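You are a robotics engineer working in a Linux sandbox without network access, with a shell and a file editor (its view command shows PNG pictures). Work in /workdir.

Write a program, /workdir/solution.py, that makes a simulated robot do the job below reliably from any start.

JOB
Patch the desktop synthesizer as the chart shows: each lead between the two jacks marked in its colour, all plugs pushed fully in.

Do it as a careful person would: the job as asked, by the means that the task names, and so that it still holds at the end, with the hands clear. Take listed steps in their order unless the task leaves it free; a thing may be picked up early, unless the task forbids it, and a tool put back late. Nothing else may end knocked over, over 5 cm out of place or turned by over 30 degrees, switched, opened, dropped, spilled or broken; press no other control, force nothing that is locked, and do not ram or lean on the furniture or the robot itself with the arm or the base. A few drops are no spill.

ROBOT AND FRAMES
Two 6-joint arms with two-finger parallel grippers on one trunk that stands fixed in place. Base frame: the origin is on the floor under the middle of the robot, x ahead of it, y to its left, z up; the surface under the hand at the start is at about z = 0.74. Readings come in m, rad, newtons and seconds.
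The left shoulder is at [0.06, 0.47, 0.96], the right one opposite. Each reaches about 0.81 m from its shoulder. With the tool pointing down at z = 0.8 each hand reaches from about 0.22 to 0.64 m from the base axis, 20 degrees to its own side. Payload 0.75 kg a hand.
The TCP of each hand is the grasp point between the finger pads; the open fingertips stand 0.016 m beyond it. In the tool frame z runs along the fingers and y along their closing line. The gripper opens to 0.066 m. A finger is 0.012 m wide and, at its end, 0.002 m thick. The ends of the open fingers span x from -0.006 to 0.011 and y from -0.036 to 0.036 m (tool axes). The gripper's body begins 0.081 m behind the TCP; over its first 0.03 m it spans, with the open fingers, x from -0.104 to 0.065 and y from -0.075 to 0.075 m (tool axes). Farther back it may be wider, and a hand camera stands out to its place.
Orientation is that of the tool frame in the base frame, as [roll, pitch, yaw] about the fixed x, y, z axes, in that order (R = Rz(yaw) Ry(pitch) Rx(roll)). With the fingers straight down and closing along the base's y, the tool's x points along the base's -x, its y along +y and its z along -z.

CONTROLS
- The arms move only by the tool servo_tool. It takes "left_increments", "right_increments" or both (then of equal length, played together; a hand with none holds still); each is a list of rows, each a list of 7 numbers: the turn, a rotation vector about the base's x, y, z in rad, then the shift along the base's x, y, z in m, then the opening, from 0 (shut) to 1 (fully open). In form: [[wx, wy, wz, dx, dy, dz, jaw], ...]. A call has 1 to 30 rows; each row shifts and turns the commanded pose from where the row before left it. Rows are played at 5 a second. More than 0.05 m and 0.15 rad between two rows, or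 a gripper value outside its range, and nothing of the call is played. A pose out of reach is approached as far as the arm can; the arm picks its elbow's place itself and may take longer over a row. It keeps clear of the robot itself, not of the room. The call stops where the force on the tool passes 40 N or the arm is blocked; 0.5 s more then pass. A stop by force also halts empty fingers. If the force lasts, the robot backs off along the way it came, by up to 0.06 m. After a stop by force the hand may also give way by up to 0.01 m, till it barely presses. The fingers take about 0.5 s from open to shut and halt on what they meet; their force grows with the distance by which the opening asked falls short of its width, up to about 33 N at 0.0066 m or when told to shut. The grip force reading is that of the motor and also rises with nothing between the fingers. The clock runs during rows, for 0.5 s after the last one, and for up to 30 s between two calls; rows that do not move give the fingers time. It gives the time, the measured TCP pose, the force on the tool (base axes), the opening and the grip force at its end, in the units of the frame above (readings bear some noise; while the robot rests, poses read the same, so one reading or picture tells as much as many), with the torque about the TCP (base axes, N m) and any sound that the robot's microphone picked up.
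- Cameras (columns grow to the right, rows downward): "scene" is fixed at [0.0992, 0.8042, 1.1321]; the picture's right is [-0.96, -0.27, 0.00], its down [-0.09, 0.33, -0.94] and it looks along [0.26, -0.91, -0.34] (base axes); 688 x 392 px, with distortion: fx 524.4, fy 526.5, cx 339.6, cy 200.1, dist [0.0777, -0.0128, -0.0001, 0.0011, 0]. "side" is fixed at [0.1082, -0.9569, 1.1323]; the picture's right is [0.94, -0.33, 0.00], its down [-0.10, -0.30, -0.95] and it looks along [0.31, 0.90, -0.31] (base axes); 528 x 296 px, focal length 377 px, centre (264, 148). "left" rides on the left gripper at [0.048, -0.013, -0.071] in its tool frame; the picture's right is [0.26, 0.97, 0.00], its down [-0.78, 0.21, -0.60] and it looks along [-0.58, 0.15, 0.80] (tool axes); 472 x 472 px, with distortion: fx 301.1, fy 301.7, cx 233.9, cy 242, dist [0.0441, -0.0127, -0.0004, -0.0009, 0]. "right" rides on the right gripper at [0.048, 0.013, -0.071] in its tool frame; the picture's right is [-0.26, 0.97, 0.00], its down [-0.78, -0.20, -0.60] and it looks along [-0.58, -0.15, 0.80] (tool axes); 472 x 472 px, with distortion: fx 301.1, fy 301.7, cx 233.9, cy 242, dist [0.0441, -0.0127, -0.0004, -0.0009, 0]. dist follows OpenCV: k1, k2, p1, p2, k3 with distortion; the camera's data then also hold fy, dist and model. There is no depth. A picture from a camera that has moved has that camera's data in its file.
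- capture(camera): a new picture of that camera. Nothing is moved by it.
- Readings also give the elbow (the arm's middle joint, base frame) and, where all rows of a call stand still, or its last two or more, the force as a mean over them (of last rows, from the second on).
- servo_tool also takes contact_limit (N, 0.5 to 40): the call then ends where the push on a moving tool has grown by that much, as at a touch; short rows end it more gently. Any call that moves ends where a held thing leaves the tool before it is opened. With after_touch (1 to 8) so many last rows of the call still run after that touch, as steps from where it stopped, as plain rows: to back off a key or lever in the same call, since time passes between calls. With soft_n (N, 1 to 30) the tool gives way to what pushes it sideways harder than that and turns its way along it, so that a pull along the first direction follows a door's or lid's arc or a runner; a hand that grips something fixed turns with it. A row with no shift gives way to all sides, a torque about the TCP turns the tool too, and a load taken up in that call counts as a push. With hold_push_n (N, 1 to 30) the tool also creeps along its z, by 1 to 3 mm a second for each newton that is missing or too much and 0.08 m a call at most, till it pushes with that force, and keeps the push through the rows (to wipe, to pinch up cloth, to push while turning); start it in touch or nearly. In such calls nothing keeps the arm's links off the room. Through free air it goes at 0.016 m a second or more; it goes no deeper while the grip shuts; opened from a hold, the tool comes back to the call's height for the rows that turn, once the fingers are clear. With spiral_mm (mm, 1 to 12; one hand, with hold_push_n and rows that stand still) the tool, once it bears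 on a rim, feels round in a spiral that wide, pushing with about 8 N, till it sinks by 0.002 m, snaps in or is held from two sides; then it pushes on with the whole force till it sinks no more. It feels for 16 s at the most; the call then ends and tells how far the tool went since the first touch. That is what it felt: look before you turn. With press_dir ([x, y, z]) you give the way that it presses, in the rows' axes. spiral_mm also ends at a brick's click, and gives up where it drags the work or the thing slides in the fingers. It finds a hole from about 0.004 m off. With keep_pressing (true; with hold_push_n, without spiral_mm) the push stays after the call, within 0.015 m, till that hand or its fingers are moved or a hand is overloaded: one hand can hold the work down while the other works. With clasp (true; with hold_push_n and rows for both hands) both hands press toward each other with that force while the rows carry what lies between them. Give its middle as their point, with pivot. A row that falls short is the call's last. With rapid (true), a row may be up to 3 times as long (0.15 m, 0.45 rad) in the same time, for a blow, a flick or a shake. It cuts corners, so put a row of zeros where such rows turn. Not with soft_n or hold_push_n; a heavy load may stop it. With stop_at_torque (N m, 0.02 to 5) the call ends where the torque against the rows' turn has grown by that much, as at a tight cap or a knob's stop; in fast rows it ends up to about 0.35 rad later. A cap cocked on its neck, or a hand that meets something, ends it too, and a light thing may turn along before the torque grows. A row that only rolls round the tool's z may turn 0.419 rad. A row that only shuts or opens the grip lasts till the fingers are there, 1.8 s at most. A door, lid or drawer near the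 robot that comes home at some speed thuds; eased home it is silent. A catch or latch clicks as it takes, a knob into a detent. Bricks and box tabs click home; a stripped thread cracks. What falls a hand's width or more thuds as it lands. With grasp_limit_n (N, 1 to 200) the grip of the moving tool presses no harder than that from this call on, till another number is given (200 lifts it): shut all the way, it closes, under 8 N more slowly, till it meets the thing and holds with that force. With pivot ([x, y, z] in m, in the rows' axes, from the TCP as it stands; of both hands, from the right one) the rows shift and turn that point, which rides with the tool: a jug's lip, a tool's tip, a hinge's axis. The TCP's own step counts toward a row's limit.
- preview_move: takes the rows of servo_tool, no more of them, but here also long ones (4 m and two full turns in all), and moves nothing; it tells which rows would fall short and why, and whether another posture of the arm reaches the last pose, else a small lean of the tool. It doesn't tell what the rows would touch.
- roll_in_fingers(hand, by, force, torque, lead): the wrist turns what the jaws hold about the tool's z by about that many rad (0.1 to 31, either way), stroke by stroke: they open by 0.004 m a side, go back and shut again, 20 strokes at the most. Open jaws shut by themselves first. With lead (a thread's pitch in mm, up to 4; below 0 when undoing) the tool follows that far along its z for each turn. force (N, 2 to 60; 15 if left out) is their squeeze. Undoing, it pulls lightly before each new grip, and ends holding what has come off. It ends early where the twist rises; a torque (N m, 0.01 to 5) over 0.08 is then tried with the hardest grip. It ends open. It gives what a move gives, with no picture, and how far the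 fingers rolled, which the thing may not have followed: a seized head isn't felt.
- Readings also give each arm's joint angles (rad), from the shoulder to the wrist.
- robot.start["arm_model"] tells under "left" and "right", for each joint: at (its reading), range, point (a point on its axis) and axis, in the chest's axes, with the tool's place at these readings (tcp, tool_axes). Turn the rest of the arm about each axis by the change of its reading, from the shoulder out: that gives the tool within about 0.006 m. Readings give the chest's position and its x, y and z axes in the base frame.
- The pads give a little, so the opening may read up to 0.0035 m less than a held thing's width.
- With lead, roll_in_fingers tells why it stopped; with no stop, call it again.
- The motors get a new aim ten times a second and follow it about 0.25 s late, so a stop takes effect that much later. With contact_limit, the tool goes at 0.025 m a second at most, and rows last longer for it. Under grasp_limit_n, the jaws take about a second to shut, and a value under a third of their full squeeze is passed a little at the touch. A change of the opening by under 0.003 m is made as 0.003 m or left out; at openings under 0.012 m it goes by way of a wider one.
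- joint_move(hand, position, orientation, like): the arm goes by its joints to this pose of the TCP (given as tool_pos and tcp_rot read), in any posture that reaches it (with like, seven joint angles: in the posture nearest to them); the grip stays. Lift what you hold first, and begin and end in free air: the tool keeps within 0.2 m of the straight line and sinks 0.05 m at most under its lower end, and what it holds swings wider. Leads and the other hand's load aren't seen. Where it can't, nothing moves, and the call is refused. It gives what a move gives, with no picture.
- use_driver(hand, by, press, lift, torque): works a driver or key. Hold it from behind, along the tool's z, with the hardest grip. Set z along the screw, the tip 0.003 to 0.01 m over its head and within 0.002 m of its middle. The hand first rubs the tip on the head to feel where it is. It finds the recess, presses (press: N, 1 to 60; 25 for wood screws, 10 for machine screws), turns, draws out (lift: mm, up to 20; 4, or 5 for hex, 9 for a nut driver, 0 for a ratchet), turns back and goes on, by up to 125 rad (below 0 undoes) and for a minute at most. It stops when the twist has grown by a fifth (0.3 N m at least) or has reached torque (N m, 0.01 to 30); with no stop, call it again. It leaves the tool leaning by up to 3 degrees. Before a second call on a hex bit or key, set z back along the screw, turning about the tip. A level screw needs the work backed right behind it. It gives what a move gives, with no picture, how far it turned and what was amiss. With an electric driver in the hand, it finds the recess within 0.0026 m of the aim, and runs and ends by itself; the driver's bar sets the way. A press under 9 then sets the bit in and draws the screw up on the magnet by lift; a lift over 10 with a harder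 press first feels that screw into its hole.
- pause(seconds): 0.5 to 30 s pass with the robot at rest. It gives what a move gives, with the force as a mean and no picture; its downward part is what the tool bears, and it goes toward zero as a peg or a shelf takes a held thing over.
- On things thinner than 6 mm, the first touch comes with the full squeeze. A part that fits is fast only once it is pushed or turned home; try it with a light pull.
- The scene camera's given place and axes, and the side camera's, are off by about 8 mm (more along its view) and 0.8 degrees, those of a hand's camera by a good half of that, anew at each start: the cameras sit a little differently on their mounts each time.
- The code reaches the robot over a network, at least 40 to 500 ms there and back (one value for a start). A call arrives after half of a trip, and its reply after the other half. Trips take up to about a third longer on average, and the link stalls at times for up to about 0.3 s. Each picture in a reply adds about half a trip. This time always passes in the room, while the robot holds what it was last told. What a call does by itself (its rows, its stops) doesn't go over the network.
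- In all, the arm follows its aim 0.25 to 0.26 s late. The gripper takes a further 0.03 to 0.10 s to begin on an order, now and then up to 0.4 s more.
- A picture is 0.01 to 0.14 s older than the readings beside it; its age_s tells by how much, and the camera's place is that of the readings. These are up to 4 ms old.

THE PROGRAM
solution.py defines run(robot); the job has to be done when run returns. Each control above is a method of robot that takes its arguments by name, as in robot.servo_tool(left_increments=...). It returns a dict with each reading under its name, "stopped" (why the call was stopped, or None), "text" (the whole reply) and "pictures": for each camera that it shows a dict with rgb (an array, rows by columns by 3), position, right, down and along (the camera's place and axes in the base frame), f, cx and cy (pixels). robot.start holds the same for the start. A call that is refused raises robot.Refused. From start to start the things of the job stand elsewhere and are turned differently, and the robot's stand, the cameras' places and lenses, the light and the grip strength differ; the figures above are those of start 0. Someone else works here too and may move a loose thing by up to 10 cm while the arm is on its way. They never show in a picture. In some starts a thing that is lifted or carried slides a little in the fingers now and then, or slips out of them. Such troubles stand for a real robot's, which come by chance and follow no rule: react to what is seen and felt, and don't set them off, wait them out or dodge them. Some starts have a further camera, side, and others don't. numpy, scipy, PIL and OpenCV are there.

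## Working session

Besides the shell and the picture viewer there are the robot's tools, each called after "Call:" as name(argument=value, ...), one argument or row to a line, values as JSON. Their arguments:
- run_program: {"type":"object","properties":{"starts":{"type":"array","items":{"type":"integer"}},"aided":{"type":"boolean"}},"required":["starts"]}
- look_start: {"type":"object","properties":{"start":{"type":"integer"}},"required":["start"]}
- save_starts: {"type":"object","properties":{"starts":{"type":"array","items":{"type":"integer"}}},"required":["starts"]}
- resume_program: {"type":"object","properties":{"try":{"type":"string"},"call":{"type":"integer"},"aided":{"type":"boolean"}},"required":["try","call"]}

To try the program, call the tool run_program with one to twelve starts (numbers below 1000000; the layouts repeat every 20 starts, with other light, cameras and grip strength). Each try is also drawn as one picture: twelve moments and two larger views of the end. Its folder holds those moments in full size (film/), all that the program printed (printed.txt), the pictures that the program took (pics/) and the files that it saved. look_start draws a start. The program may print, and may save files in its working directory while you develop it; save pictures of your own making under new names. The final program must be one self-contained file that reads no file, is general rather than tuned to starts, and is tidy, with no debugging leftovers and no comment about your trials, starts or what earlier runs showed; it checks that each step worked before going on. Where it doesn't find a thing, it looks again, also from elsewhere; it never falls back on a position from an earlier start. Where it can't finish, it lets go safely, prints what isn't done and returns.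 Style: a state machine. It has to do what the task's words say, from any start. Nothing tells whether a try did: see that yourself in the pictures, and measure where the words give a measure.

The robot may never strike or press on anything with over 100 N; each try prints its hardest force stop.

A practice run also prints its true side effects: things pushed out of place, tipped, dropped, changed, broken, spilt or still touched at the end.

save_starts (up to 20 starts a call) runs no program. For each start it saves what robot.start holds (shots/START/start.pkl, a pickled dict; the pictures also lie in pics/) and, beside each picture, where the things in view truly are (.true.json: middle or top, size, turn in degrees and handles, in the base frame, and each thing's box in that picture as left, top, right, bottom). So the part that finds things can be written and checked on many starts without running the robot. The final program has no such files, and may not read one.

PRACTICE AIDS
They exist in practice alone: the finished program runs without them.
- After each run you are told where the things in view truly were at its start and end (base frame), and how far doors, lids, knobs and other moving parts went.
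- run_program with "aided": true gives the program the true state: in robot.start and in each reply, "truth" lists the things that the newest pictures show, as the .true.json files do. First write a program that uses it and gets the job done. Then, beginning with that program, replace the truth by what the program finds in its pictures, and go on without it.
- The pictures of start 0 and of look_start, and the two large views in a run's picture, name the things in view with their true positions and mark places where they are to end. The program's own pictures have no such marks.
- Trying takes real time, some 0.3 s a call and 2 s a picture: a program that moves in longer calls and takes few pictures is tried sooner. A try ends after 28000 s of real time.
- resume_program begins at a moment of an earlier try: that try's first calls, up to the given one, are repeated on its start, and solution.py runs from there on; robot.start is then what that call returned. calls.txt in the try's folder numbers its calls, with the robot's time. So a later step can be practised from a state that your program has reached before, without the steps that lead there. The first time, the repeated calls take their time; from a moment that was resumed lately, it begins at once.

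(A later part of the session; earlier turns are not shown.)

```bash
cd /workdir && cat src/d_panel.py src/e_fingers.py src/f_plugs.py src/g_chart.py
```

```text
# --------------------------------------------------------------------------
# Seeing the panel
# --------------------------------------------------------------------------

def ring_pattern(step):
    radius = np.linalg.norm(plane_grid(np.zeros(3), 0.009, 0.009, step), axis=2)
    ring = np.clip((RING_RADIUS - radius) / step + 0.5, 0, 1) * np.clip((radius - HOLE_RADIUS) / step + 0.5, 0, 1)
    return cv2.GaussianBlur(ring.astype(np.float32), (0, 0), 0.0005 / step)


def find_rings(picture, centre, half_x, half_y):
    """Places at the panel's height that look like a jack: a bright ring round a dark hole."""
    step = 0.001
    points = plane_grid(centre, half_x, half_y, step)
    flat, seen = picture.flattened(picture.grey, points)
    pattern = ring_pattern(step)
    border = len(pattern) // 2
    match = np.pad(cv2.matchTemplate(flat, pattern, cv2.TM_CCOEFF_NORMED), border)
    match *= cv2.erode(seen.astype(np.uint8), np.ones((11, 11), np.uint8))
    peaks = np.argwhere((match > 0.72) & (match >= cv2.dilate(match, np.ones((9, 9), np.uint8))))
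    found = []
    for i, j in peaks:
        patch = flat[i - border:i + border + 1, j - border:j + border + 1]
        bright, dark = np.median(patch[pattern > 0.8]), np.median(patch[pattern < 0.05])
        hole = flat[i - 1:i + 2, j - 1:j + 2].min()
        if bright > 1.4 * dark + 10 and hole < bright - 0.2 * (bright - dark):
            found.append(points[i, j])
    return np.reshape(found, (-1, 3))


def ring_centre(picture, guess):
    """Pixel of a ring's centre, from a circle through its outer edge; None if it isn't clear."""
    angles = np.linspace(0, 2 * np.pi, 36, endpoint=False)
    spokes = np.column_stack([np.cos(angles), np.sin(angles), np.zeros(len(angles))])
    radii = RING_RADIUS + np.linspace(-0.002, 0.002, 17)
    centre = np.array(guess, float)
    for _ in range(3):
        pixels = picture.pixels(centre + radii[None, :, None] * spokes[:, None, :])
        profiles = picture.sample(picture.grey, pixels)
        index, drop = strongest(profiles[:, :-4] - profiles[:, 4:])
        reach = np.interp(index + 2, np.arange(len(radii)), radii)
        good = picture.inside(pixels).all(axis=1) & (drop > max(5.0, 0.3 * np.percentile(drop, 75)))
        if good.sum() < 18:
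            return None
        design = np.column_stack([spokes[:, :2], np.ones(len(angles))])
        weights = good * 1.0
        for _ in range(6):
            fit = np.linalg.lstsq(np.vstack([design * weights[:, None], [0, 0, 1.5]]),
                                  np.append(reach * weights, 1.5 * RING_RADIUS), rcond=None)[0]
            miss = np.abs(design @ fit - reach)
            weights = good / (1 + (miss / 0.0003) ** 2)
        centre[:2] += fit[:2]
    if (good & (miss < 0.0004)).sum() < 20 or abs(fit[2] - RING_RADIUS) > 0.0007:
        return None
    return picture.pixels(centre)


def match_grid(picture, rings):
    """Which ring is which jack, with no knowledge of the panel's place; None if in doubt."""
    if len(rings) < 5:
        return None
    grid = np.array([grid_place(jack)[:2] for jack in JACKS])
    flat = rings[:, :2]
    results = {}
    for a, b in itertools.permutations(range(len(flat)), 2):
        step = flat[b] - flat[a]
        if abs(np.linalg.norm(step) - COLUMN_PITCH) > 0.006 or step[1] < 0.035:
            continue
        axes = np.array([[step[1], -step[0]], step]) / COLUMN_PITCH
        for anchor in grid:
            places = flat[a] + (grid - anchor) @ axes
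            for tolerance in (0.009, 0.006, 0.004):
                gaps = np.linalg.norm(places[:, None] - flat[None], axis=2)
                hit, ring = gaps.min(axis=1) < tolerance, gaps.argmin(axis=1)
                if hit.sum() < 4 or len(set(grid[hit, 0])) < 2:
                    break
                design = np.column_stack([grid, np.ones(len(grid))])
                places = design @ np.linalg.lstsq(design[hit], flat[ring[hit]], rcond=None)[0]
            else:
                pixels = picture.pixels(np.column_stack([places, np.full(len(places), rings[0, 2])]))
                missing = ~hit & picture.inside(pixels, 10) & ~behind_fingers(picture, pixels, 8)
                pairs = tuple((JACKS[k], ring[k]) for k in np.flatnonzero(hit))
                results[tuple(np.round(places.mean(axis=0) / 0.001))] = (hit.sum() - missing.sum(), pairs)
    ranked = sorted(results.items(), key=lambda item: -item[1][0])
    if not ranked:
        return None
    place, (score, pairs) = ranked[0]
    rivals = [other for where, (other, _) in ranked if np.linalg.norm(np.subtract(where, place)) > 20]
    if score < 5 or (rivals and rivals[0] > score - 2):
        return None
    return [jack for jack, _ in pairs], rings[[ring for _, ring in pairs]]


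def measure_rings(calibration, picture, jacks, places):
    """Correct the calibration with rings seen at these places; gives the jacks that fit."""
    measured = [(jack, ring_centre(picture, place)) for jack, place in zip(jacks, places)]
    measured = [(jack, pixel) for jack, pixel in measured if pixel is not None]
    if not measured:
        return []
    jacks, pixels = [jack for jack, _ in measured], np.array([pixel for _, pixel in measured])
    misses = np.abs(calibration.saw_jacks(picture, jacks, pixels)).reshape(-1, 2).max(axis=1)
    return [jack for jack, miss in zip(jacks, misses) if miss < 5]


def locate_panel(calibration, picture):
    """Find the panel anywhere in a picture and correct the calibration with it."""
    below = picture.on_level([picture.centre - [0, 60]], PANEL_Z)[0]
    matched = match_grid(picture, find_rings(picture, below, 0.25, 0.32))
    return [] if matched is None else measure_rings(calibration, picture, *matched)


def track_panel(calibration, picture, jacks=JACKS):
    """Correct the calibration with those of the jacks that show near their expected places."""
    rings = find_rings(picture, calibration.centre, 0.08, 0.17)
    if len(rings) == 0 or len(jacks) == 0:
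        return []
    expected = np.array([calibration.jack(jack) for jack in jacks])
    offsets = rings[None] - expected[:, None]
    near = offsets[np.linalg.norm(offsets, axis=2) < 0.017]
    if len(near) == 0:
        return []
    votes = (np.linalg.norm(near[:, None] - near[None], axis=2) < 0.006).sum(axis=1)
    shift = near[np.argmax(votes - 20 * np.linalg.norm(near, axis=1))]
    gaps = np.linalg.norm(offsets - shift, axis=2)
    hits = np.flatnonzero(gaps.min(axis=1) < 0.008)
    return measure_rings(calibration, picture, [jacks[k] for k in hits], rings[gaps.argmin(axis=1)[hits]])



# --------------------------------------------------------------------------
# Seeing the fingers
# --------------------------------------------------------------------------

# A fingertip in tool axes: its two corners, its thickness, and how it widens toward the hand.
TIP_FRONT, TIP_BACK, TIP_Z, TIP_THICKNESS = 0.0072, -0.0026, 0.016, 0.002
FRONT_SLOPE, OUTER_SLOPE, BACK_SLOPE, INNER_SLOPE = 0.217, 0.413, 0.346, 0.093
PAD = np.array([0.0023, 0.0, 0.0095])   # where a held plug's axis crosses the fingertips


def finger_edges(opening, sign):
    """The three edges of a finger's outline as its hand's camera sees it: start, run, way inward."""
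    inner = sign * opening / 2
    return [(np.array([TIP_FRONT, inner + sign * TIP_THICKNESS, TIP_Z]),
             0.02 * np.array([FRONT_SLOPE, sign * OUTER_SLOPE, -1.0]), np.array([-1.0, 0.0, 0.0])),
            (np.array([TIP_FRONT, inner, TIP_Z]),
             np.array([TIP_BACK - TIP_FRONT, 0.0, 0.0]), np.array([0.0, sign, -1.0])),
            (np.array([TIP_BACK, inner, TIP_Z]),
             0.035 * np.array([-BACK_SLOPE, sign * INNER_SLOPE, -1.0]), np.array([0.0, sign, 0.0]))]


def edge_pixels(picture, points, runs, inward, pose=None):
    """Pixels of points on an outline, and the outline's outward normals there."""
    pixels = picture.pixels(points, pose)
    along = unit(picture.pixels(points + 1e-4 * unit(runs), pose) - pixels + 1e-9)
    normals = np.column_stack([along[:, 1], -along[:, 0]])
    within = picture.pixels(points + 1e-4 * inward, pose) - pixels
    return pixels, normals * -np.sign((within * normals).sum(axis=1))[:, None]


def find_edges(picture, image, pixels, normals, reach):
    """The steepest rise of an image along each normal: its pixel and its height."""
    offsets = np.arange(-reach - 1, reach + 1.01, 0.5)
    profiles = picture.sample(image, pixels[:, None] + offsets[None, :, None] * normals[:, None])
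    index, height = strongest(profiles[:, 4:] - profiles[:, :-4])
    return pixels + (0.5 * index - reach)[:, None] * normals, height * picture.inside(pixels)


def behind_fingers(picture, pixels, margin):
    """Which pixels are covered by the fingers, or lie within a margin of them."""
    covered = np.zeros(np.shape(pixels)[:-1], bool)
    for sign in (-1, 1):
        starts, runs, inward = map(np.array, zip(*finger_edges(picture.opening, sign)))
        middles, normals = edge_pixels(picture, starts + runs / 2, runs, inward, picture.mount)
        covered |= (((pixels[..., None, :] - middles) * normals).sum(axis=-1) < margin).all(axis=-1)
    return covered


def measure_fingers(calibration, picture):
    """Correct the camera's mount with the dark fingers' outline against a lighter ground."""
    samples = [(start + share * run, run, inward) for sign in (-1, 1)
               for start, run, inward in finger_edges(picture.opening, sign)
               for share in np.linspace(0.15, 0.85, 8)]
    points, runs, inward = map(np.array, zip(*samples))
    pixels, normals = edge_pixels(picture, points, runs, inward, picture.mount)
    smooth = cv2.GaussianBlur(picture.grey, (0, 0), 1.0)
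    shifts = np.mgrid[-30:31, -30:31].reshape(2, -1).T
    for finger in np.split(np.arange(len(points)), 2):
        trial = pixels[finger] + shifts[:, None]
        outer, inner = (picture.sample(smooth, trial + way * normals[finger]) + 15 for way in (2, -2))
        pixels[finger] += shifts[np.clip(np.log(outer / inner), -0.1, 0.3).sum(axis=1).argmax()]
    pixels, heights = find_edges(picture, smooth, pixels, normals, 4)
    good = heights > 6
    if good.sum() < 30:
        return False
    return np.median(np.abs(calibration.saw_fingers(picture, points[good], pixels[good], normals[good]))) < 1


# --------------------------------------------------------------------------
# Seeing the plugs
# --------------------------------------------------------------------------

HUES = {"red": 3, "orange": 24, "yellow": 46, "green": 131, "blue": 218}
COLOURS = [*HUES, "white"]

# A plug along its axis, from the barrel's middle toward the pin.
BARREL_RADIUS, BARREL_HALF = 0.006, 0.0112
PIN_RADIUS, PIN_TIP = 0.00175, 0.0257
LYING_Z = MAT_Z + BARREL_RADIUS
HOME_DEPTH = PIN_TIP - BARREL_HALF  # of the pin's tip under the panel


def colour_share(picture, colour):
    """How much each pixel looks like a lead of this colour, from 0 to 1."""
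    smooth = picture.smooth
    high, low = smooth.max(axis=2), smooth.min(axis=2)
    saturation = (high - low) / (high + 10)
    if colour == "white":
        return np.clip((low - 70) / 90, 0, 1) * np.clip((0.42 - saturation) / 0.12, 0, 1)
    hue = cv2.cvtColor(smooth, cv2.COLOR_RGB2HSV)[..., 0]
    off = np.abs((hue - HUES[colour] + 180) % 360 - 180)
    warm = HUES[colour] < 90
    match = np.clip(((13 if warm else 50) - off) / (5 if warm else 20), 0, 1)
    return match * np.clip((saturation - (0.38 if warm else 0.2)) / 0.25, 0, 1)


def plug_pattern(step):
    """Points round a lying plug, x toward its pin, weighted by whether they should have its colour."""
    grid = plane_grid(np.zeros(3), 0.024, 0.011, step).reshape(-1, 3)
    x, y = grid[:, 0], np.abs(grid[:, 1])
    barrel = (np.abs(x) < BARREL_HALF) & (y < BARREL_RADIUS)
    sleeve = (x <= -BARREL_HALF) & (y < 0.003)
    flank = ((y > BARREL_RADIUS + 0.001) & (x < BARREL_HALF)) | ((x < -0.014) & (y > 0.005))
    front = (x > BARREL_HALF + 0.001) & (x < 0.02) & (y < BARREL_RADIUS)
    weights = sum(weight * part / part.sum() for weight, part in ((0.75, barrel), (0.25, sleeve), (-0.6, flank), (-0.4, front)))
    return grid[weights != 0], weights[weights != 0]


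def find_lying_plugs(picture, colour, centre, half, z=LYING_Z):
    """Plugs of a colour that lie at a height near a place: (score, middle, axis), the clearest first."""
    step = 0.001
    points = plane_grid(np.array([centre[0], centre[1], z]), half, half, step)
    flat, seen = picture.flattened(colour_share(picture, colour), points)
    flat = flat * seen
    thick = cv2.distanceTransform((flat > 0.5).astype(np.uint8), cv2.DIST_L2, 3)
    count, labels, stats, middles = cv2.connectedComponentsWithStats((thick > 4).astype(np.uint8))
    pattern, weights = plug_pattern(0.0015)
    found = []
    for label in range(1, count):
        if stats[label, cv2.CC_STAT_AREA] > 500:
            continue
        best = (0.0, middles[label][::-1], 0.0)
        for angles, reach, stride in ((np.arange(0, 6.28, 0.2), 6, 3), (np.arange(-0.15, 0.16, 0.05), 2, 1)):
            shifts = best[1] + np.mgrid[-reach:reach + 1:stride, -reach:reach + 1:stride].reshape(2, -1).T
            for angle in best[2] + angles:
                where = shifts[:, None] + (pattern @ rot_z(angle).T)[:, :2] / step
                scores = map_coordinates(flat, where.transpose(2, 0, 1), order=1) @ weights
                if scores.max() > best[0]:
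                    best = (scores.max(), shifts[scores.argmax()], angle)
        if best[0] > 0.5:
            found.append((best[0], points[0, 0] + step * np.append(best[1], 0), heading(best[2])))
    return sorted(found, key=lambda plug: -plug[0])


# Where a plug's outline is sampled: along the flanks of sleeve, barrel and pin, and round the barrel's rims.
FLANK_LEVELS = np.concatenate([np.linspace(-0.0215, -0.015, 5), np.linspace(-0.0095, 0.0095, 12), np.linspace(0.016, 0.023, 5)])
FLANK_RADII = np.concatenate([np.linspace(0.0028, 0.0036, 5), np.full(12, BARREL_RADIUS - 0.0001), np.full(5, PIN_RADIUS)])
RIM_ANGLES = np.concatenate([np.linspace(0.5, 1.15, 4), np.pi - np.linspace(0.5, 1.15, 4)])


def plug_outline(middles, axes, eye):
    """For each of many poses of a plug: points on its outline, and the way the outline runs there."""
    middles, axes = middles[:, None], axes[:, None]
    height = ((eye - middles) * axes).sum(axis=2, keepdims=True)
    toward = unit(eye - middles - height * axes)
    side = np.cross(axes, toward)
    points = [middles + FLANK_LEVELS[:, None] * axes + sign * FLANK_RADII[:, None] * side for sign in (1, -1)]
    runs = [np.broadcast_to(axes, flank.shape) for flank in points]
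    cos, sin = np.cos(RIM_ANGLES)[:, None], np.sin(RIM_ANGLES)[:, None]
    for level in (BARREL_HALF, -BARREL_HALF):
        bulge = toward * np.sign((level - height) * level)
        points.append(middles + level * axes + BARREL_RADIUS * (cos * side + sin * bulge))
        runs.append(cos * bulge - sin * side)
    return np.concatenate(points, axis=1), np.concatenate(runs, axis=1)


def edge_field(picture, holder=None):
    """The edges of a picture, bright or dark alike, as complex numbers with twice their direction.

    The hand's own fingers are left out, and the nearer finger of the hand that took the picture holder.
    """
    slope = cv2.Sobel(picture.smooth, -1, 1, 0, scale=1 / 8) + 1j * cv2.Sobel(picture.smooth, -1, 0, 1, scale=1 / 8)
    field = (slope * slope).sum(axis=2) / (cv2.GaussianBlur((np.abs(slope) ** 2).sum(axis=2), (0, 0), 1.5) + 1.6 ** 2)
    hidden = np.uint8(behind_fingers(picture, np.dstack(np.indices(field.shape)[::-1]), 2))
    if holder is not None:
        points = finger_points(holder.opening)
        nearer = points[points[:, 1] * ((picture.pos - holder.tool_pos) @ holder.tool_rot)[1] > 0]
        outline = cv2.convexHull(np.int32(np.round(picture.pixels(placed(nearer, (holder.tool_pos, holder.tool_rot))))))
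        cv2.polylines(cv2.fillConvexPoly(hidden, outline, 1), [outline], True, 1, 2)
    return field * (hidden == 0)


class View:
    """A picture to match plugs against, whose poses are given in some frame."""

    def __init__(self, picture, frame=(np.zeros(3), np.eye(3)), holder=None):
        self.picture, self.frame, self.edges = picture, frame, edge_field(picture, holder)

    def match(self, middles, axes):
        """About how many points of each pose's outline lie on an edge that runs their way."""
        points, runs = plug_outline(placed(middles, self.frame), axes @ self.frame[1].T, self.picture.pos)
        pixels = self.picture.pixels(points)
        along = unit(self.picture.pixels(points + 1e-4 * runs) - pixels + 1e-9)
        edges = map_coordinates(self.edges, [pixels[..., 1], pixels[..., 0]], order=1)
        return -(edges * (along[..., 0] - 1j * along[..., 1]) ** 2).real.sum(axis=1)


def climb(merit, trials, scatter):
    """The parameters of the greatest merit, sought round the best of these trials."""
    random = np.random.default_rng(0)
    for shrink in 0.6 ** np.arange(7):
        best = trials[np.argsort(-merit(trials))[:25]]
        spread = np.cov(best.T) + np.diag((shrink * np.array(scatter)) ** 2)
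        trials = np.vstack([best, random.multivariate_normal(best[0], spread, 200)])
    return trials[[merit(trials).argmax()]]


def grid_of(*ranges):
    return np.array(list(itertools.product(*ranges)), float)


def fit_held_plug(views, grip, swing_seen=None):
    """Middle and axis, in tool axes, of the plug that was taken with a grip; the views are in the tool's frame."""
    meant = np.array([grip.swing, grip.at, 0.0, 0.0])

    def poses(x):
        swing, at, deeper, across = x.T[..., None]
        axes = np.sin(swing) * [1, 0, 0] + np.cos(swing) * [0, 0, 1]
        return PAD - at * axes + deeper * np.cross([0, 1, 0], axes) + across * [0, 1, 0], axes

    def merit(x):
        unusual = (((x - meant) / [0.2, 0.005, 0.003, 0.0005]) ** 2).sum(axis=1)
        if swing_seen is not None:
            unusual += np.minimum(((x[:, 0] - swing_seen) / 0.015) ** 2, 16)
        return sum(view.match(*poses(x)) for view in views) - 0.5 * unusual

    trials = meant + grid_of(np.arange(-0.48, 0.49, 0.06), np.arange(-0.0088, 0.0089, 0.0008), np.arange(-0.006, 0.0061, 0.001), [0])
    return poses(climb(merit, trials, (0.02, 0.0003, 0.0003, 0.0003)))


def fit_lying_plug(views, middle, axis):
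    """Middle and axis of a free plug that the first view shows about here, pointing either way.

    With a second view, its height and slope are found too; with one, they are kept.
    """
    sight = unit(middle - views[0].picture.pos)
    across = unit(np.cross(sight, axis))
    moves = np.array([np.cross(across, sight), across, sight / -sight[2]])

    def poses(x):
        yaw, dip = x.T[3:, :, None]
        return middle + x[:, :3] @ moves, unit(np.cos(dip) * (np.cos(yaw) * axis + np.sin(yaw) * across) + np.sin(dip) * sight)

    def merit_in(chosen):
        def merit(x):
            middles, axes = poses(x)
            aloft = np.minimum(((middles[:, 2] - LYING_Z) / 0.003) ** 2, 8)
            sloping = np.minimum((axes[:, 2] / 0.04) ** 2, 10) + (axes[:, 2] / 0.3) ** 2
            return sum(view.match(middles, axes) for view in chosen) - 0.5 * (aloft + sloping)
        return merit

    turns = np.concatenate([np.linspace(-0.12, 0.12, 5) + way for way in (0, np.pi)])
    trials = grid_of(np.arange(-0.004, 0.0041, 0.0008), np.arange(-0.0024, 0.0025, 0.0006), [0], turns, [0])
    best = climb(merit_in(views[:1]), trials, (0.0004, 0.0003, 0, 0.02, 0))
    if len(views) > 1:
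        drops = middle[2] - np.arange(MAT_Z - 0.006, PANEL_Z + 0.03, 0.0015)
        trials = best + grid_of((-0.001, 0, 0.001), [0], drops, [0], np.arange(-0.9, 0.91, 0.1))
        best = climb(merit_in(views), trials, (0.0004, 0.0003, 0.001, 0.02, 0.05))
    return poses(best)


def fit_standing_plug(views, ring):
    """Middle and axis of a plug that stands in a jack, home or not."""

    def poses(x):
        return ring + x, np.broadcast_to(-UP, x.shape)

    def merit(x):
        return sum(view.match(*poses(x)) for view in views) - 0.5 * ((x[:, :2] / 0.0005) ** 2).sum(axis=1)

    aside = (-0.0006, 0, 0.0006)
    return poses(climb(merit, grid_of(aside, aside, np.arange(BARREL_HALF - 0.001, PIN_TIP, 0.0005)), (0.0002,) * 3))


# --------------------------------------------------------------------------
# Reading the chart
# --------------------------------------------------------------------------

# The chart leans back behind the synthesizer; its drawing of the panel, in the panel's frame.
CHART_MIDDLE, CHART_SLOPE = np.array([0.255, 0.0, 0.089]), 1.04
CHART_SCALE = 1.23


def find_discs(picture, points):
    """Coloured discs on a dark ground, in a plane given as a millimetre grid: (colour, place)."""
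    radius = np.hypot(*np.mgrid[-15:16, -15:16])
    disc, around = np.uint8(radius <= 6), np.float32(np.abs(radius - 13.5) <= 1)
    around /= around.sum()
    grey, seen = picture.flattened(picture.grey, points)
    if not seen.any():
        return []
    paper = np.percentile(grey[seen], 90)
    dark = cv2.filter2D(np.float32(seen & (grey < 0.6 * paper)), -1, around) > 0.6
    found = []
    for colour in COLOURS:
        share = picture.flattened(colour_share(picture, colour), points)[0] * seen
        if colour == "white":
            share = share * (grey > 0.7 * paper)
        inner = cv2.erode(share, disc)
        marked = dark & (inner > 0.5) & (inner - cv2.filter2D(share, -1, around) > 0.25)
        middles = cv2.connectedComponentsWithStats(marked.astype(np.uint8))[3][1:]
        found += [(colour, 0.001 * middle[::-1]) for middle in middles]
    return found


def read_chart(calibration, picture):
    """The colour of each jack whose mark a picture shows; empty unless the marks fit the jacks in one way only."""
    points = plane_grid(calibration.from_panel(CHART_MIDDLE), 0.2, 0.32, 0.001, rot_z(calibration.yaw) @ rot_y(-CHART_SLOPE))
    discs = find_discs(picture, points)
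    places = np.array([place for _, place in discs])
    grid = np.array([grid_place(jack)[:2] for jack in JACKS])
    design = np.column_stack([grid, np.ones(len(grid))])
    readings = set()
    for scale, place, anchor in itertools.product(CHART_SCALE * np.array([1.0, 0.85, 1.15]), places, grid):
        expected = place + scale * (grid - anchor)
        for tolerance in (0.018, 0.012, 0.006):
            gaps = np.linalg.norm(expected[:, None] - places[None], axis=2)
            hit, disc = gaps.min(axis=1) < tolerance, gaps.argmin(axis=1)
            if hit.sum() < 7:
                break
            expected = design @ np.linalg.lstsq(design[hit], places[disc[hit]], rcond=None)[0]
        else:
            readings.add(tuple((JACKS[k], discs[disc[k]][0]) for k in np.flatnonzero(hit)))
    best, rival = (sorted(readings, key=len, reverse=True) + [(), ()])[:2]
    return dict(best) if len(best) >= 10 and len(best) > len(rival) else {}
```

```bash
cd /workdir && cat src/k_room.py src/m_hand.py
```

```text
# --------------------------------------------------------------------------
# Keeping clear of things
# --------------------------------------------------------------------------

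PLATFORM_LOW, PLATFORM_HIGH = np.array([-1.0, -1.0, 0.0]), np.array([0.168, 1.0, 0.838])
CASE_LOW, CASE_HIGH = np.array([-0.064, -0.166, -0.1]), np.array([0.086, 0.166, 0.0])
CHART_LOW, CHART_HIGH = np.array([-0.16, -0.21, -0.1]), np.array([0.125, 0.21, 0.005])
KNOB_RADIUS, KNOB_HEIGHT = 0.009, 0.016
SEATED_HEIGHT = 0.05    # a seated plug with the stiff start of its cable


def box_points(low, high):
    ranges = [np.linspace(a, b, int((b - a) / 0.016) + 2) for a, b in zip(low, high)]
    points = np.stack(np.meshgrid(*ranges), axis=-1).reshape(-1, 3)
    return points[(np.isclose(points, low) | np.isclose(points, high)).any(axis=1)]


# The gripper's body with its wrist, and its two cameras, in tool axes.
PALM_POINTS = np.vstack([box_points((-0.026, -0.075, -0.111), (0.026, 0.075, -0.081)),
                         box_points((-0.03, -0.03, -0.2), (0.03, 0.03, -0.185))])
CAMERA_POINTS = np.vstack([box_points((0.042, -0.026, -0.097), (0.065, 0.026, -0.076)),
                           box_points((-0.102, -0.023, -0.135), (-0.065, 0.023, -0.096))])
BODY_POINTS = np.vstack([PALM_POINTS, CAMERA_POINTS])
HAND_BALLS = np.array([[0, sign * y, z, radius] for sign in (-1, 1)
                       for y, z, radius in ((0.035, 0.005, 0.012), (0.045, -0.045, 0.02), (0.045, -0.096, 0.035))]
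                      + [[-0.075, 0, -0.105, 0.04], [0.048, 0, -0.085, 0.025], [0, 0, -0.15, 0.04], [0, 0, -0.2, 0.04]])


SHUT_FINGERS = np.array([(x, sign * y, TIP_Z - back) for back in np.linspace(0, 0.072, 13) for sign in (-1, 1)
                         for x in (TIP_BACK - BACK_SLOPE * back, TIP_FRONT + FRONT_SLOPE * back)
                         for y in (0.0001 + INNER_SLOPE * back, TIP_THICKNESS + OUTER_SLOPE * back)])


def finger_points(opening):
    return SHUT_FINGERS + np.sign(SHUT_FINGERS) * [0, opening / 2, 0]


def placed(points, pose):
    return pose[0] + points @ pose[1].T


def box_gap(points, low, high):
    beyond = np.maximum(low - points, points - high)
    return (np.linalg.norm(np.maximum(beyond, 0), axis=1) + np.minimum(beyond.max(axis=1), 0)).min()


def post_gaps(local, spots, radius, height):
    """Gaps between points in the panel's frame and an upright post at each of the spots."""
    feet = np.reshape([grid_place(spot)[:2] for spot in spots], (-1, 1, 2))
    out = np.linalg.norm(local[:, :2] - feet, axis=2) - radius
    above = local[:, 2] - height
    return np.where(above > 0, np.hypot(np.maximum(out, 0), above), out).min(axis=1)


def room_gap(calibration, points, seated=()):
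    """Least distance of points from the platform, the synthesizer, its seated plugs and the chart."""
    local = calibration.to_panel(points)
    return min(box_gap(points, PLATFORM_LOW, PLATFORM_HIGH),
               box_gap(local, CASE_LOW, CASE_HIGH),
               box_gap((local - CHART_MIDDLE) @ rot_y(-CHART_SLOPE), CHART_LOW, CHART_HIGH),
               *post_gaps(local, KNOBS, KNOB_RADIUS, KNOB_HEIGHT),
               *post_gaps(local, seated, BARREL_RADIUS, SEATED_HEIGHT))


def near_platform(pose):
    """Whether the robot itself would hold back from a pose, as it reads it."""
    return any(box_gap(placed(points, pose), PLATFORM_LOW, PLATFORM_HIGH) < margin
               for points, margin in ((PALM_POINTS, 0.015), (CAMERA_POINTS, 0.006), (finger_points(0.03), 0.018)))


def floor_under(calibration, point):
    """The height of what a thing at this place would lie on."""
    local = calibration.to_panel(point)[:2]
    return PANEL_Z if np.all((local > CASE_LOW[:2]) & (local < CASE_HIGH[:2])) else MAT_Z


def arm_balls(side, q):
    origins, _ = links(side, q)
    forearm = np.linspace(origins[3], origins[2], 6)[1:]
    return np.vstack([placed(HAND_BALLS[:, :3], forward(side, q)), forearm]), np.append(HAND_BALLS[:, 3], [0.035] * 5)


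def arms_gap(side, q, other_q):
    """Least distance between the two arms."""
    (first, first_radii), (second, second_radii) = arm_balls(side, q), arm_balls(OTHER[side], other_q)
    return (np.linalg.norm(first[:, None] - second, axis=2) - first_radii[:, None] - second_radii).min()


# --------------------------------------------------------------------------
# Moving a hand
# --------------------------------------------------------------------------

FULL_OPENING = 0.066
TRAVEL_Z = 0.925    # a held plug hangs clear of the seated plugs' cables at this height of the TCP


class Trouble(Exception):
    """A step could not be done."""


def azimuth_of(rot):
    return np.arctan2(-rot[0, 1], rot[1, 1])


def shifted(pose, shift):
    return pose[0] + shift, pose[1]


def drawn_back(pose, distance):
    return shifted(pose, -distance * pose[1][:, 2])


def between(start, end, pace):
    """Poses from start to end: the place moves straight, azimuth and lean change evenly."""
    swing = wrap(azimuth_of(end[1]) - azimuth_of(start[1]))
    first, last = (rot_z(-azimuth_of(rot)) @ rot for _, rot in (start, end))
    tilt = turn_between(first, last)
    count = int(max(np.linalg.norm(end[0] - start[0]) / pace, np.hypot(swing, np.linalg.norm(tilt)) / (4.5 * pace))) + 1
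    return [(start[0] + share * (end[0] - start[0]),
             rot_z(azimuth_of(start[1]) + share * swing) @ turn(share * tilt) @ first)
            for share in np.arange(1, count + 1) / count]


class Hand:
    """One arm, moved in true poses: the calibration and the joints' friction are allowed for."""

    # How far each joint trails its command while it moves (rad), and its stiffness (N m / rad).
    TRAIL = np.array([0.0033, 0.0135, 0.008, 0.003, 0.0025, 0.003])
    STIFFNESS = np.array([51.0, 250.0, 260.0, 84.0, 110.0, 10.0])
    # The range in which the joints are used: short of their ends, and of a straight elbow or wrist.
    LOW = np.array([-2.0, -1.2, 0.55, -2.7, 0.22, -2.85])
    HIGH = np.array([2.0, 1.15, 2.75, 2.7, 2.1, 2.85])

    def __init__(self, robot, side, calibration, readings):
        self.robot, self.side, self.calibration, self.readings = robot, side, calibration, readings
        self.lead = np.zeros(6)     # how far each joint's command is ahead of the joint
        self.jaw = FULL_OPENING
        self.parked = False
        self.setbacks = []          # postures in which something went wrong

    def reading(self, name):
        return np.array(self.readings[f"{self.side}_{name}"], float)

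    @property
    def opening(self):
        return float(self.reading("opening"))

    def read_pose(self):
        return self.reading("tool_pos"), Rotation.from_euler("xyz", self.reading("tcp_rot")).as_matrix()

    @property
    def joints(self):
        """The joint angles; worked out from the pose, which is read more finely, where the two agree."""
        coarse = np.delete(self.reading("joint angles"), 2)
        fine = inverse(self.side, *self.read_pose())
        return fine if fine is not None and np.abs(fine - coarse).max() < 0.02 else coarse

    def pose(self):
        return self.calibration.true_pose(self.side, self.joints, *self.read_pose())

    def look(self):
        raw = self.robot.capture(camera=self.side)["pictures"][self.side]
        self.calibration.moved(self.side, self.joints)
        return self.calibration.place(Picture(raw, self.side, self.joints, self.opening))

    def posture(self, pose):
        """The joint readings for a pose, if they lie within the range in use."""
        q = self.calibration.read_joints(self.side, *pose)
        usable = q is not None and np.all((q > self.LOW) & (q < self.HIGH)) and not near_platform(forward(self.side, q))
        return q if usable else None

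    def strain(self, q):
        """Grows as a posture nears the ends of the joints' range, or one in which something went wrong."""
        ends = (np.exp((self.LOW - q) / 0.15) + np.exp((q - self.HIGH) / 0.15)).sum()
        return ends + sum(np.exp(-((q - other) ** 2).sum() / 0.25 ** 2) for other in self.setbacks)

    def aim_for(self, pose):
        q = self.calibration.read_joints(self.side, *pose)
        if q is None:
            raise Trouble(f"the {self.side} hand can't reach {np.round(pose[0], 3)}")
        return q

    def command(self, commands):
        """Take the joints' commands through these values; gives the text of the last reply."""
        rows, pose = [], forward(self.side, self.joints + self.lead)
        for command in [*commands, commands[-1]]:
            before, pose = pose, forward(self.side, command)
            step = np.concatenate([turn_between(before[1], pose[1]), pose[0] - before[0]])
            parts = int(max(np.linalg.norm(step[:3]) / 0.145, np.linalg.norm(step[3:]) / 0.048)) + 1
            rows += [[*(step / parts).tolist(), self.jaw / FULL_OPENING]] * parts
        self.parked = False
        for first in range(0, len(rows), 30):
            reply = self.robot.servo_tool(**{f"{self.side}_increments": rows[first:first + 30]})
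            self.readings.update(reply)
            self.calibration.moved(self.side, self.joints)
            if reply["stopped"] or "out of reach" in reply["text"]:
                self.lead = np.zeros(6)
                raise Trouble(f"the {self.side} hand was held back: {reply['stopped'] or 'out of reach'}")
        self.lead = commands[-1] - self.joints
        return reply["text"]

    def follow(self, aims, learn=1.0):
        """Take the joints through these readings, leading each by its friction.

        A share of what they end up missing by is learnt: the next move makes up for it.
        """
        turning, lead = self.joints, np.clip(self.lead, -self.TRAIL, self.TRAIL)
        commands = []
        for aim in aims:
            going = (np.abs(aim - turning) > 0.001) | ((aim - turning) * lead > 0)
            lead = np.where(going, np.sign(aim - turning) * self.TRAIL, lead)
            turning = np.where(going, aim, turning)
            commands.append(aim + lead)
        self.command(commands)
        self.lead = self.lead - learn * (aims[-1] - self.joints)

    def move(self, pose, pace=0.02):
        """Go to a true pose along a straight line; pace is the distance per row."""
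        self.follow([self.aim_for(on_way) for on_way in between(self.pose(), pose, pace)])

    def rise(self, distance):
        self.move(shifted(self.pose(), distance * UP), pace=0.008)

    def back_off(self, distance):
        self.move(drawn_back(self.pose(), distance), pace=0.008)

    def run_in(self, pose, back=UP):
        """Joint readings that lead onto a pose with every joint under way, so that friction acts alike each time."""
        aim = self.aim_for(pose)
        before = self.aim_for(shifted(pose, 0.008 * back)) - aim
        before = np.where(before < -0.002, -1, 1) * np.maximum(np.abs(before), 0.009)
        return [aim + share * before for share in (1, 1, 0.6, 0.3, 0)]

    def settle(self, pose, tolerance, back=UP):
        """Run in onto a pose, again if need be; gives how far the TCP is off."""
        for learn in (1.0, 0.7, 0.5):
            self.follow(self.run_in(pose, back), learn)
            off = self.pose()[0] - pose[0]
            if np.linalg.norm(off) < tolerance:
                break
        return off

    def raised(self, pose):
        """A pose over this one at the height for travel, drawn toward the shoulder if need be."""
        homeward = unit((shoulder(self.side) - pose[0]) * [1, 1, 0])
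        for back in np.arange(0, 0.15, 0.01):
            higher = shifted(pose, max(TRAVEL_Z - pose[0][2], 0) * UP + back * homeward)
            q = self.calibration.read_joints(self.side, *higher)
            if q is not None and q[2] < self.HIGH[2] + 0.1:
                return higher
        raise Trouble(f"the {self.side} hand can't get over {np.round(pose[0], 3)}")

    def travel(self, pose, pace=0.03):
        """Go up, across by the joints, and down to a pose."""
        here = self.pose()
        start, end = self.raised(here), self.raised(pose)
        first, last = self.aim_for(start), self.aim_for(end)
        count = int(max(np.linalg.norm(end[0] - start[0]) / pace, np.abs(last - first).max() / (4.5 * pace))) + 1
        across = []
        for q in np.linspace(first, last, count + 1)[1:]:
            pos, rot = forward(self.side, q)
            lifted = inverse(self.side, pos + (TRAVEL_Z - pos[2]) * UP, rot) if pos[2] < TRAVEL_Z - 0.015 else None
            across.append(q if lifted is None or np.abs(lifted - q).max() > 0.8 else lifted)
        up, down = ([self.aim_for(on_way) for on_way in between(*leg, 0.7 * pace)] for leg in ((here, start), (end, pose)))
        self.follow(up + across + down)

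    def park(self):
        if not self.parked:
            inward = INWARD[self.side]
            self.travel((np.array([0.3, -0.38 * inward, 1.0]), leaning(0.3 * inward, 0.1)), pace=0.04)
            self.parked = True

    def set_jaw(self, width):
        self.jaw = width
        self.command([self.joints + self.lead])

    def holds(self, width):
        """Whether the fingers are shut on something about this wide; the pads give a little."""
        return self.jaw == 0 and 0.3 * width < self.opening < width + 0.0015

    def pose_to_see(self, target, rot, distance, row=130):
        """Tool pose that has a point in the middle of a row of the camera's picture."""
        mount_pos, mount_rot = self.calibration.camera_in_tool(self.side)
        sight = mount_rot @ unit([0.0, (row - 240) / 300, 1.0])
        return target - rot @ (mount_pos + distance * sight), rot

    def view_of(self, target, azimuth, lean, distance, row=130):
        """The reachable pose nearest to the wished one from which the camera sees a point."""
        outward = np.arctan2(*(target - shoulder(self.side))[1::-1])
        changes = itertools.product(np.arange(0, 1.1, 0.1), np.arange(0, 1.1, 0.25))
        for more, share in sorted(changes, key=lambda change: change[0] + 0.3 * change[1]):
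            pose = self.pose_to_see(target, leaning(azimuth + share * wrap(outward - azimuth), lean + more), distance, row)
            if self.posture(pose) is not None:
                return pose
        raise Trouble(f"the {self.side} hand can't get a view of {np.round(target, 2)}")


class Push:
    """A hand that comes down through a pose and goes straight on, step by step.

    What it falls short by is force; the soft joints are led so that this force
    stays upright and acts at the given point (in tool axes).
    """

    def __init__(self, hand, pose, point):
        self.hand, aim = hand, hand.aim_for(pose)
        self.start = forward(hand.side, aim)
        torques = downward_torques(hand.side, aim, placed(point, self.start))
        self.lead_per_newton = torques / hand.STIFFNESS
        self.give = torques @ self.lead_per_newton
        self.depth, self.force, self.snapped = 0.0, 0.0, False
        hand.follow(hand.run_in(pose) + [self.aim_at(0.0015), self.aim_at(0.003)], learn=0.0)
        self.friction = hand.joints + hand.lead - self.aim_at(0.003)
        self.take_stock(0.003)

    def aim_at(self, depth):
        aim = inverse(self.hand.side, *shifted(self.start, -depth * UP))
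        if aim is None:
            raise Trouble(f"the {self.hand.side} hand can't go lower")
        return aim

    def take_stock(self, wanted):
        self.depth = self.start[0][2] - self.hand.read_pose()[0][2]
        self.force = max(0.0, self.force + (wanted - self.depth) / self.give)

    def step(self, distance):
        wanted = self.depth + distance
        self.snapped |= "snap" in self.hand.command([self.aim_at(wanted) + self.friction + self.force * self.lead_per_newton])
        self.take_stock(wanted)

    def relax(self):
        joints = self.hand.joints
        self.hand.command([joints + self.hand.lead / 2, joints])
        self.force = 0.0
```

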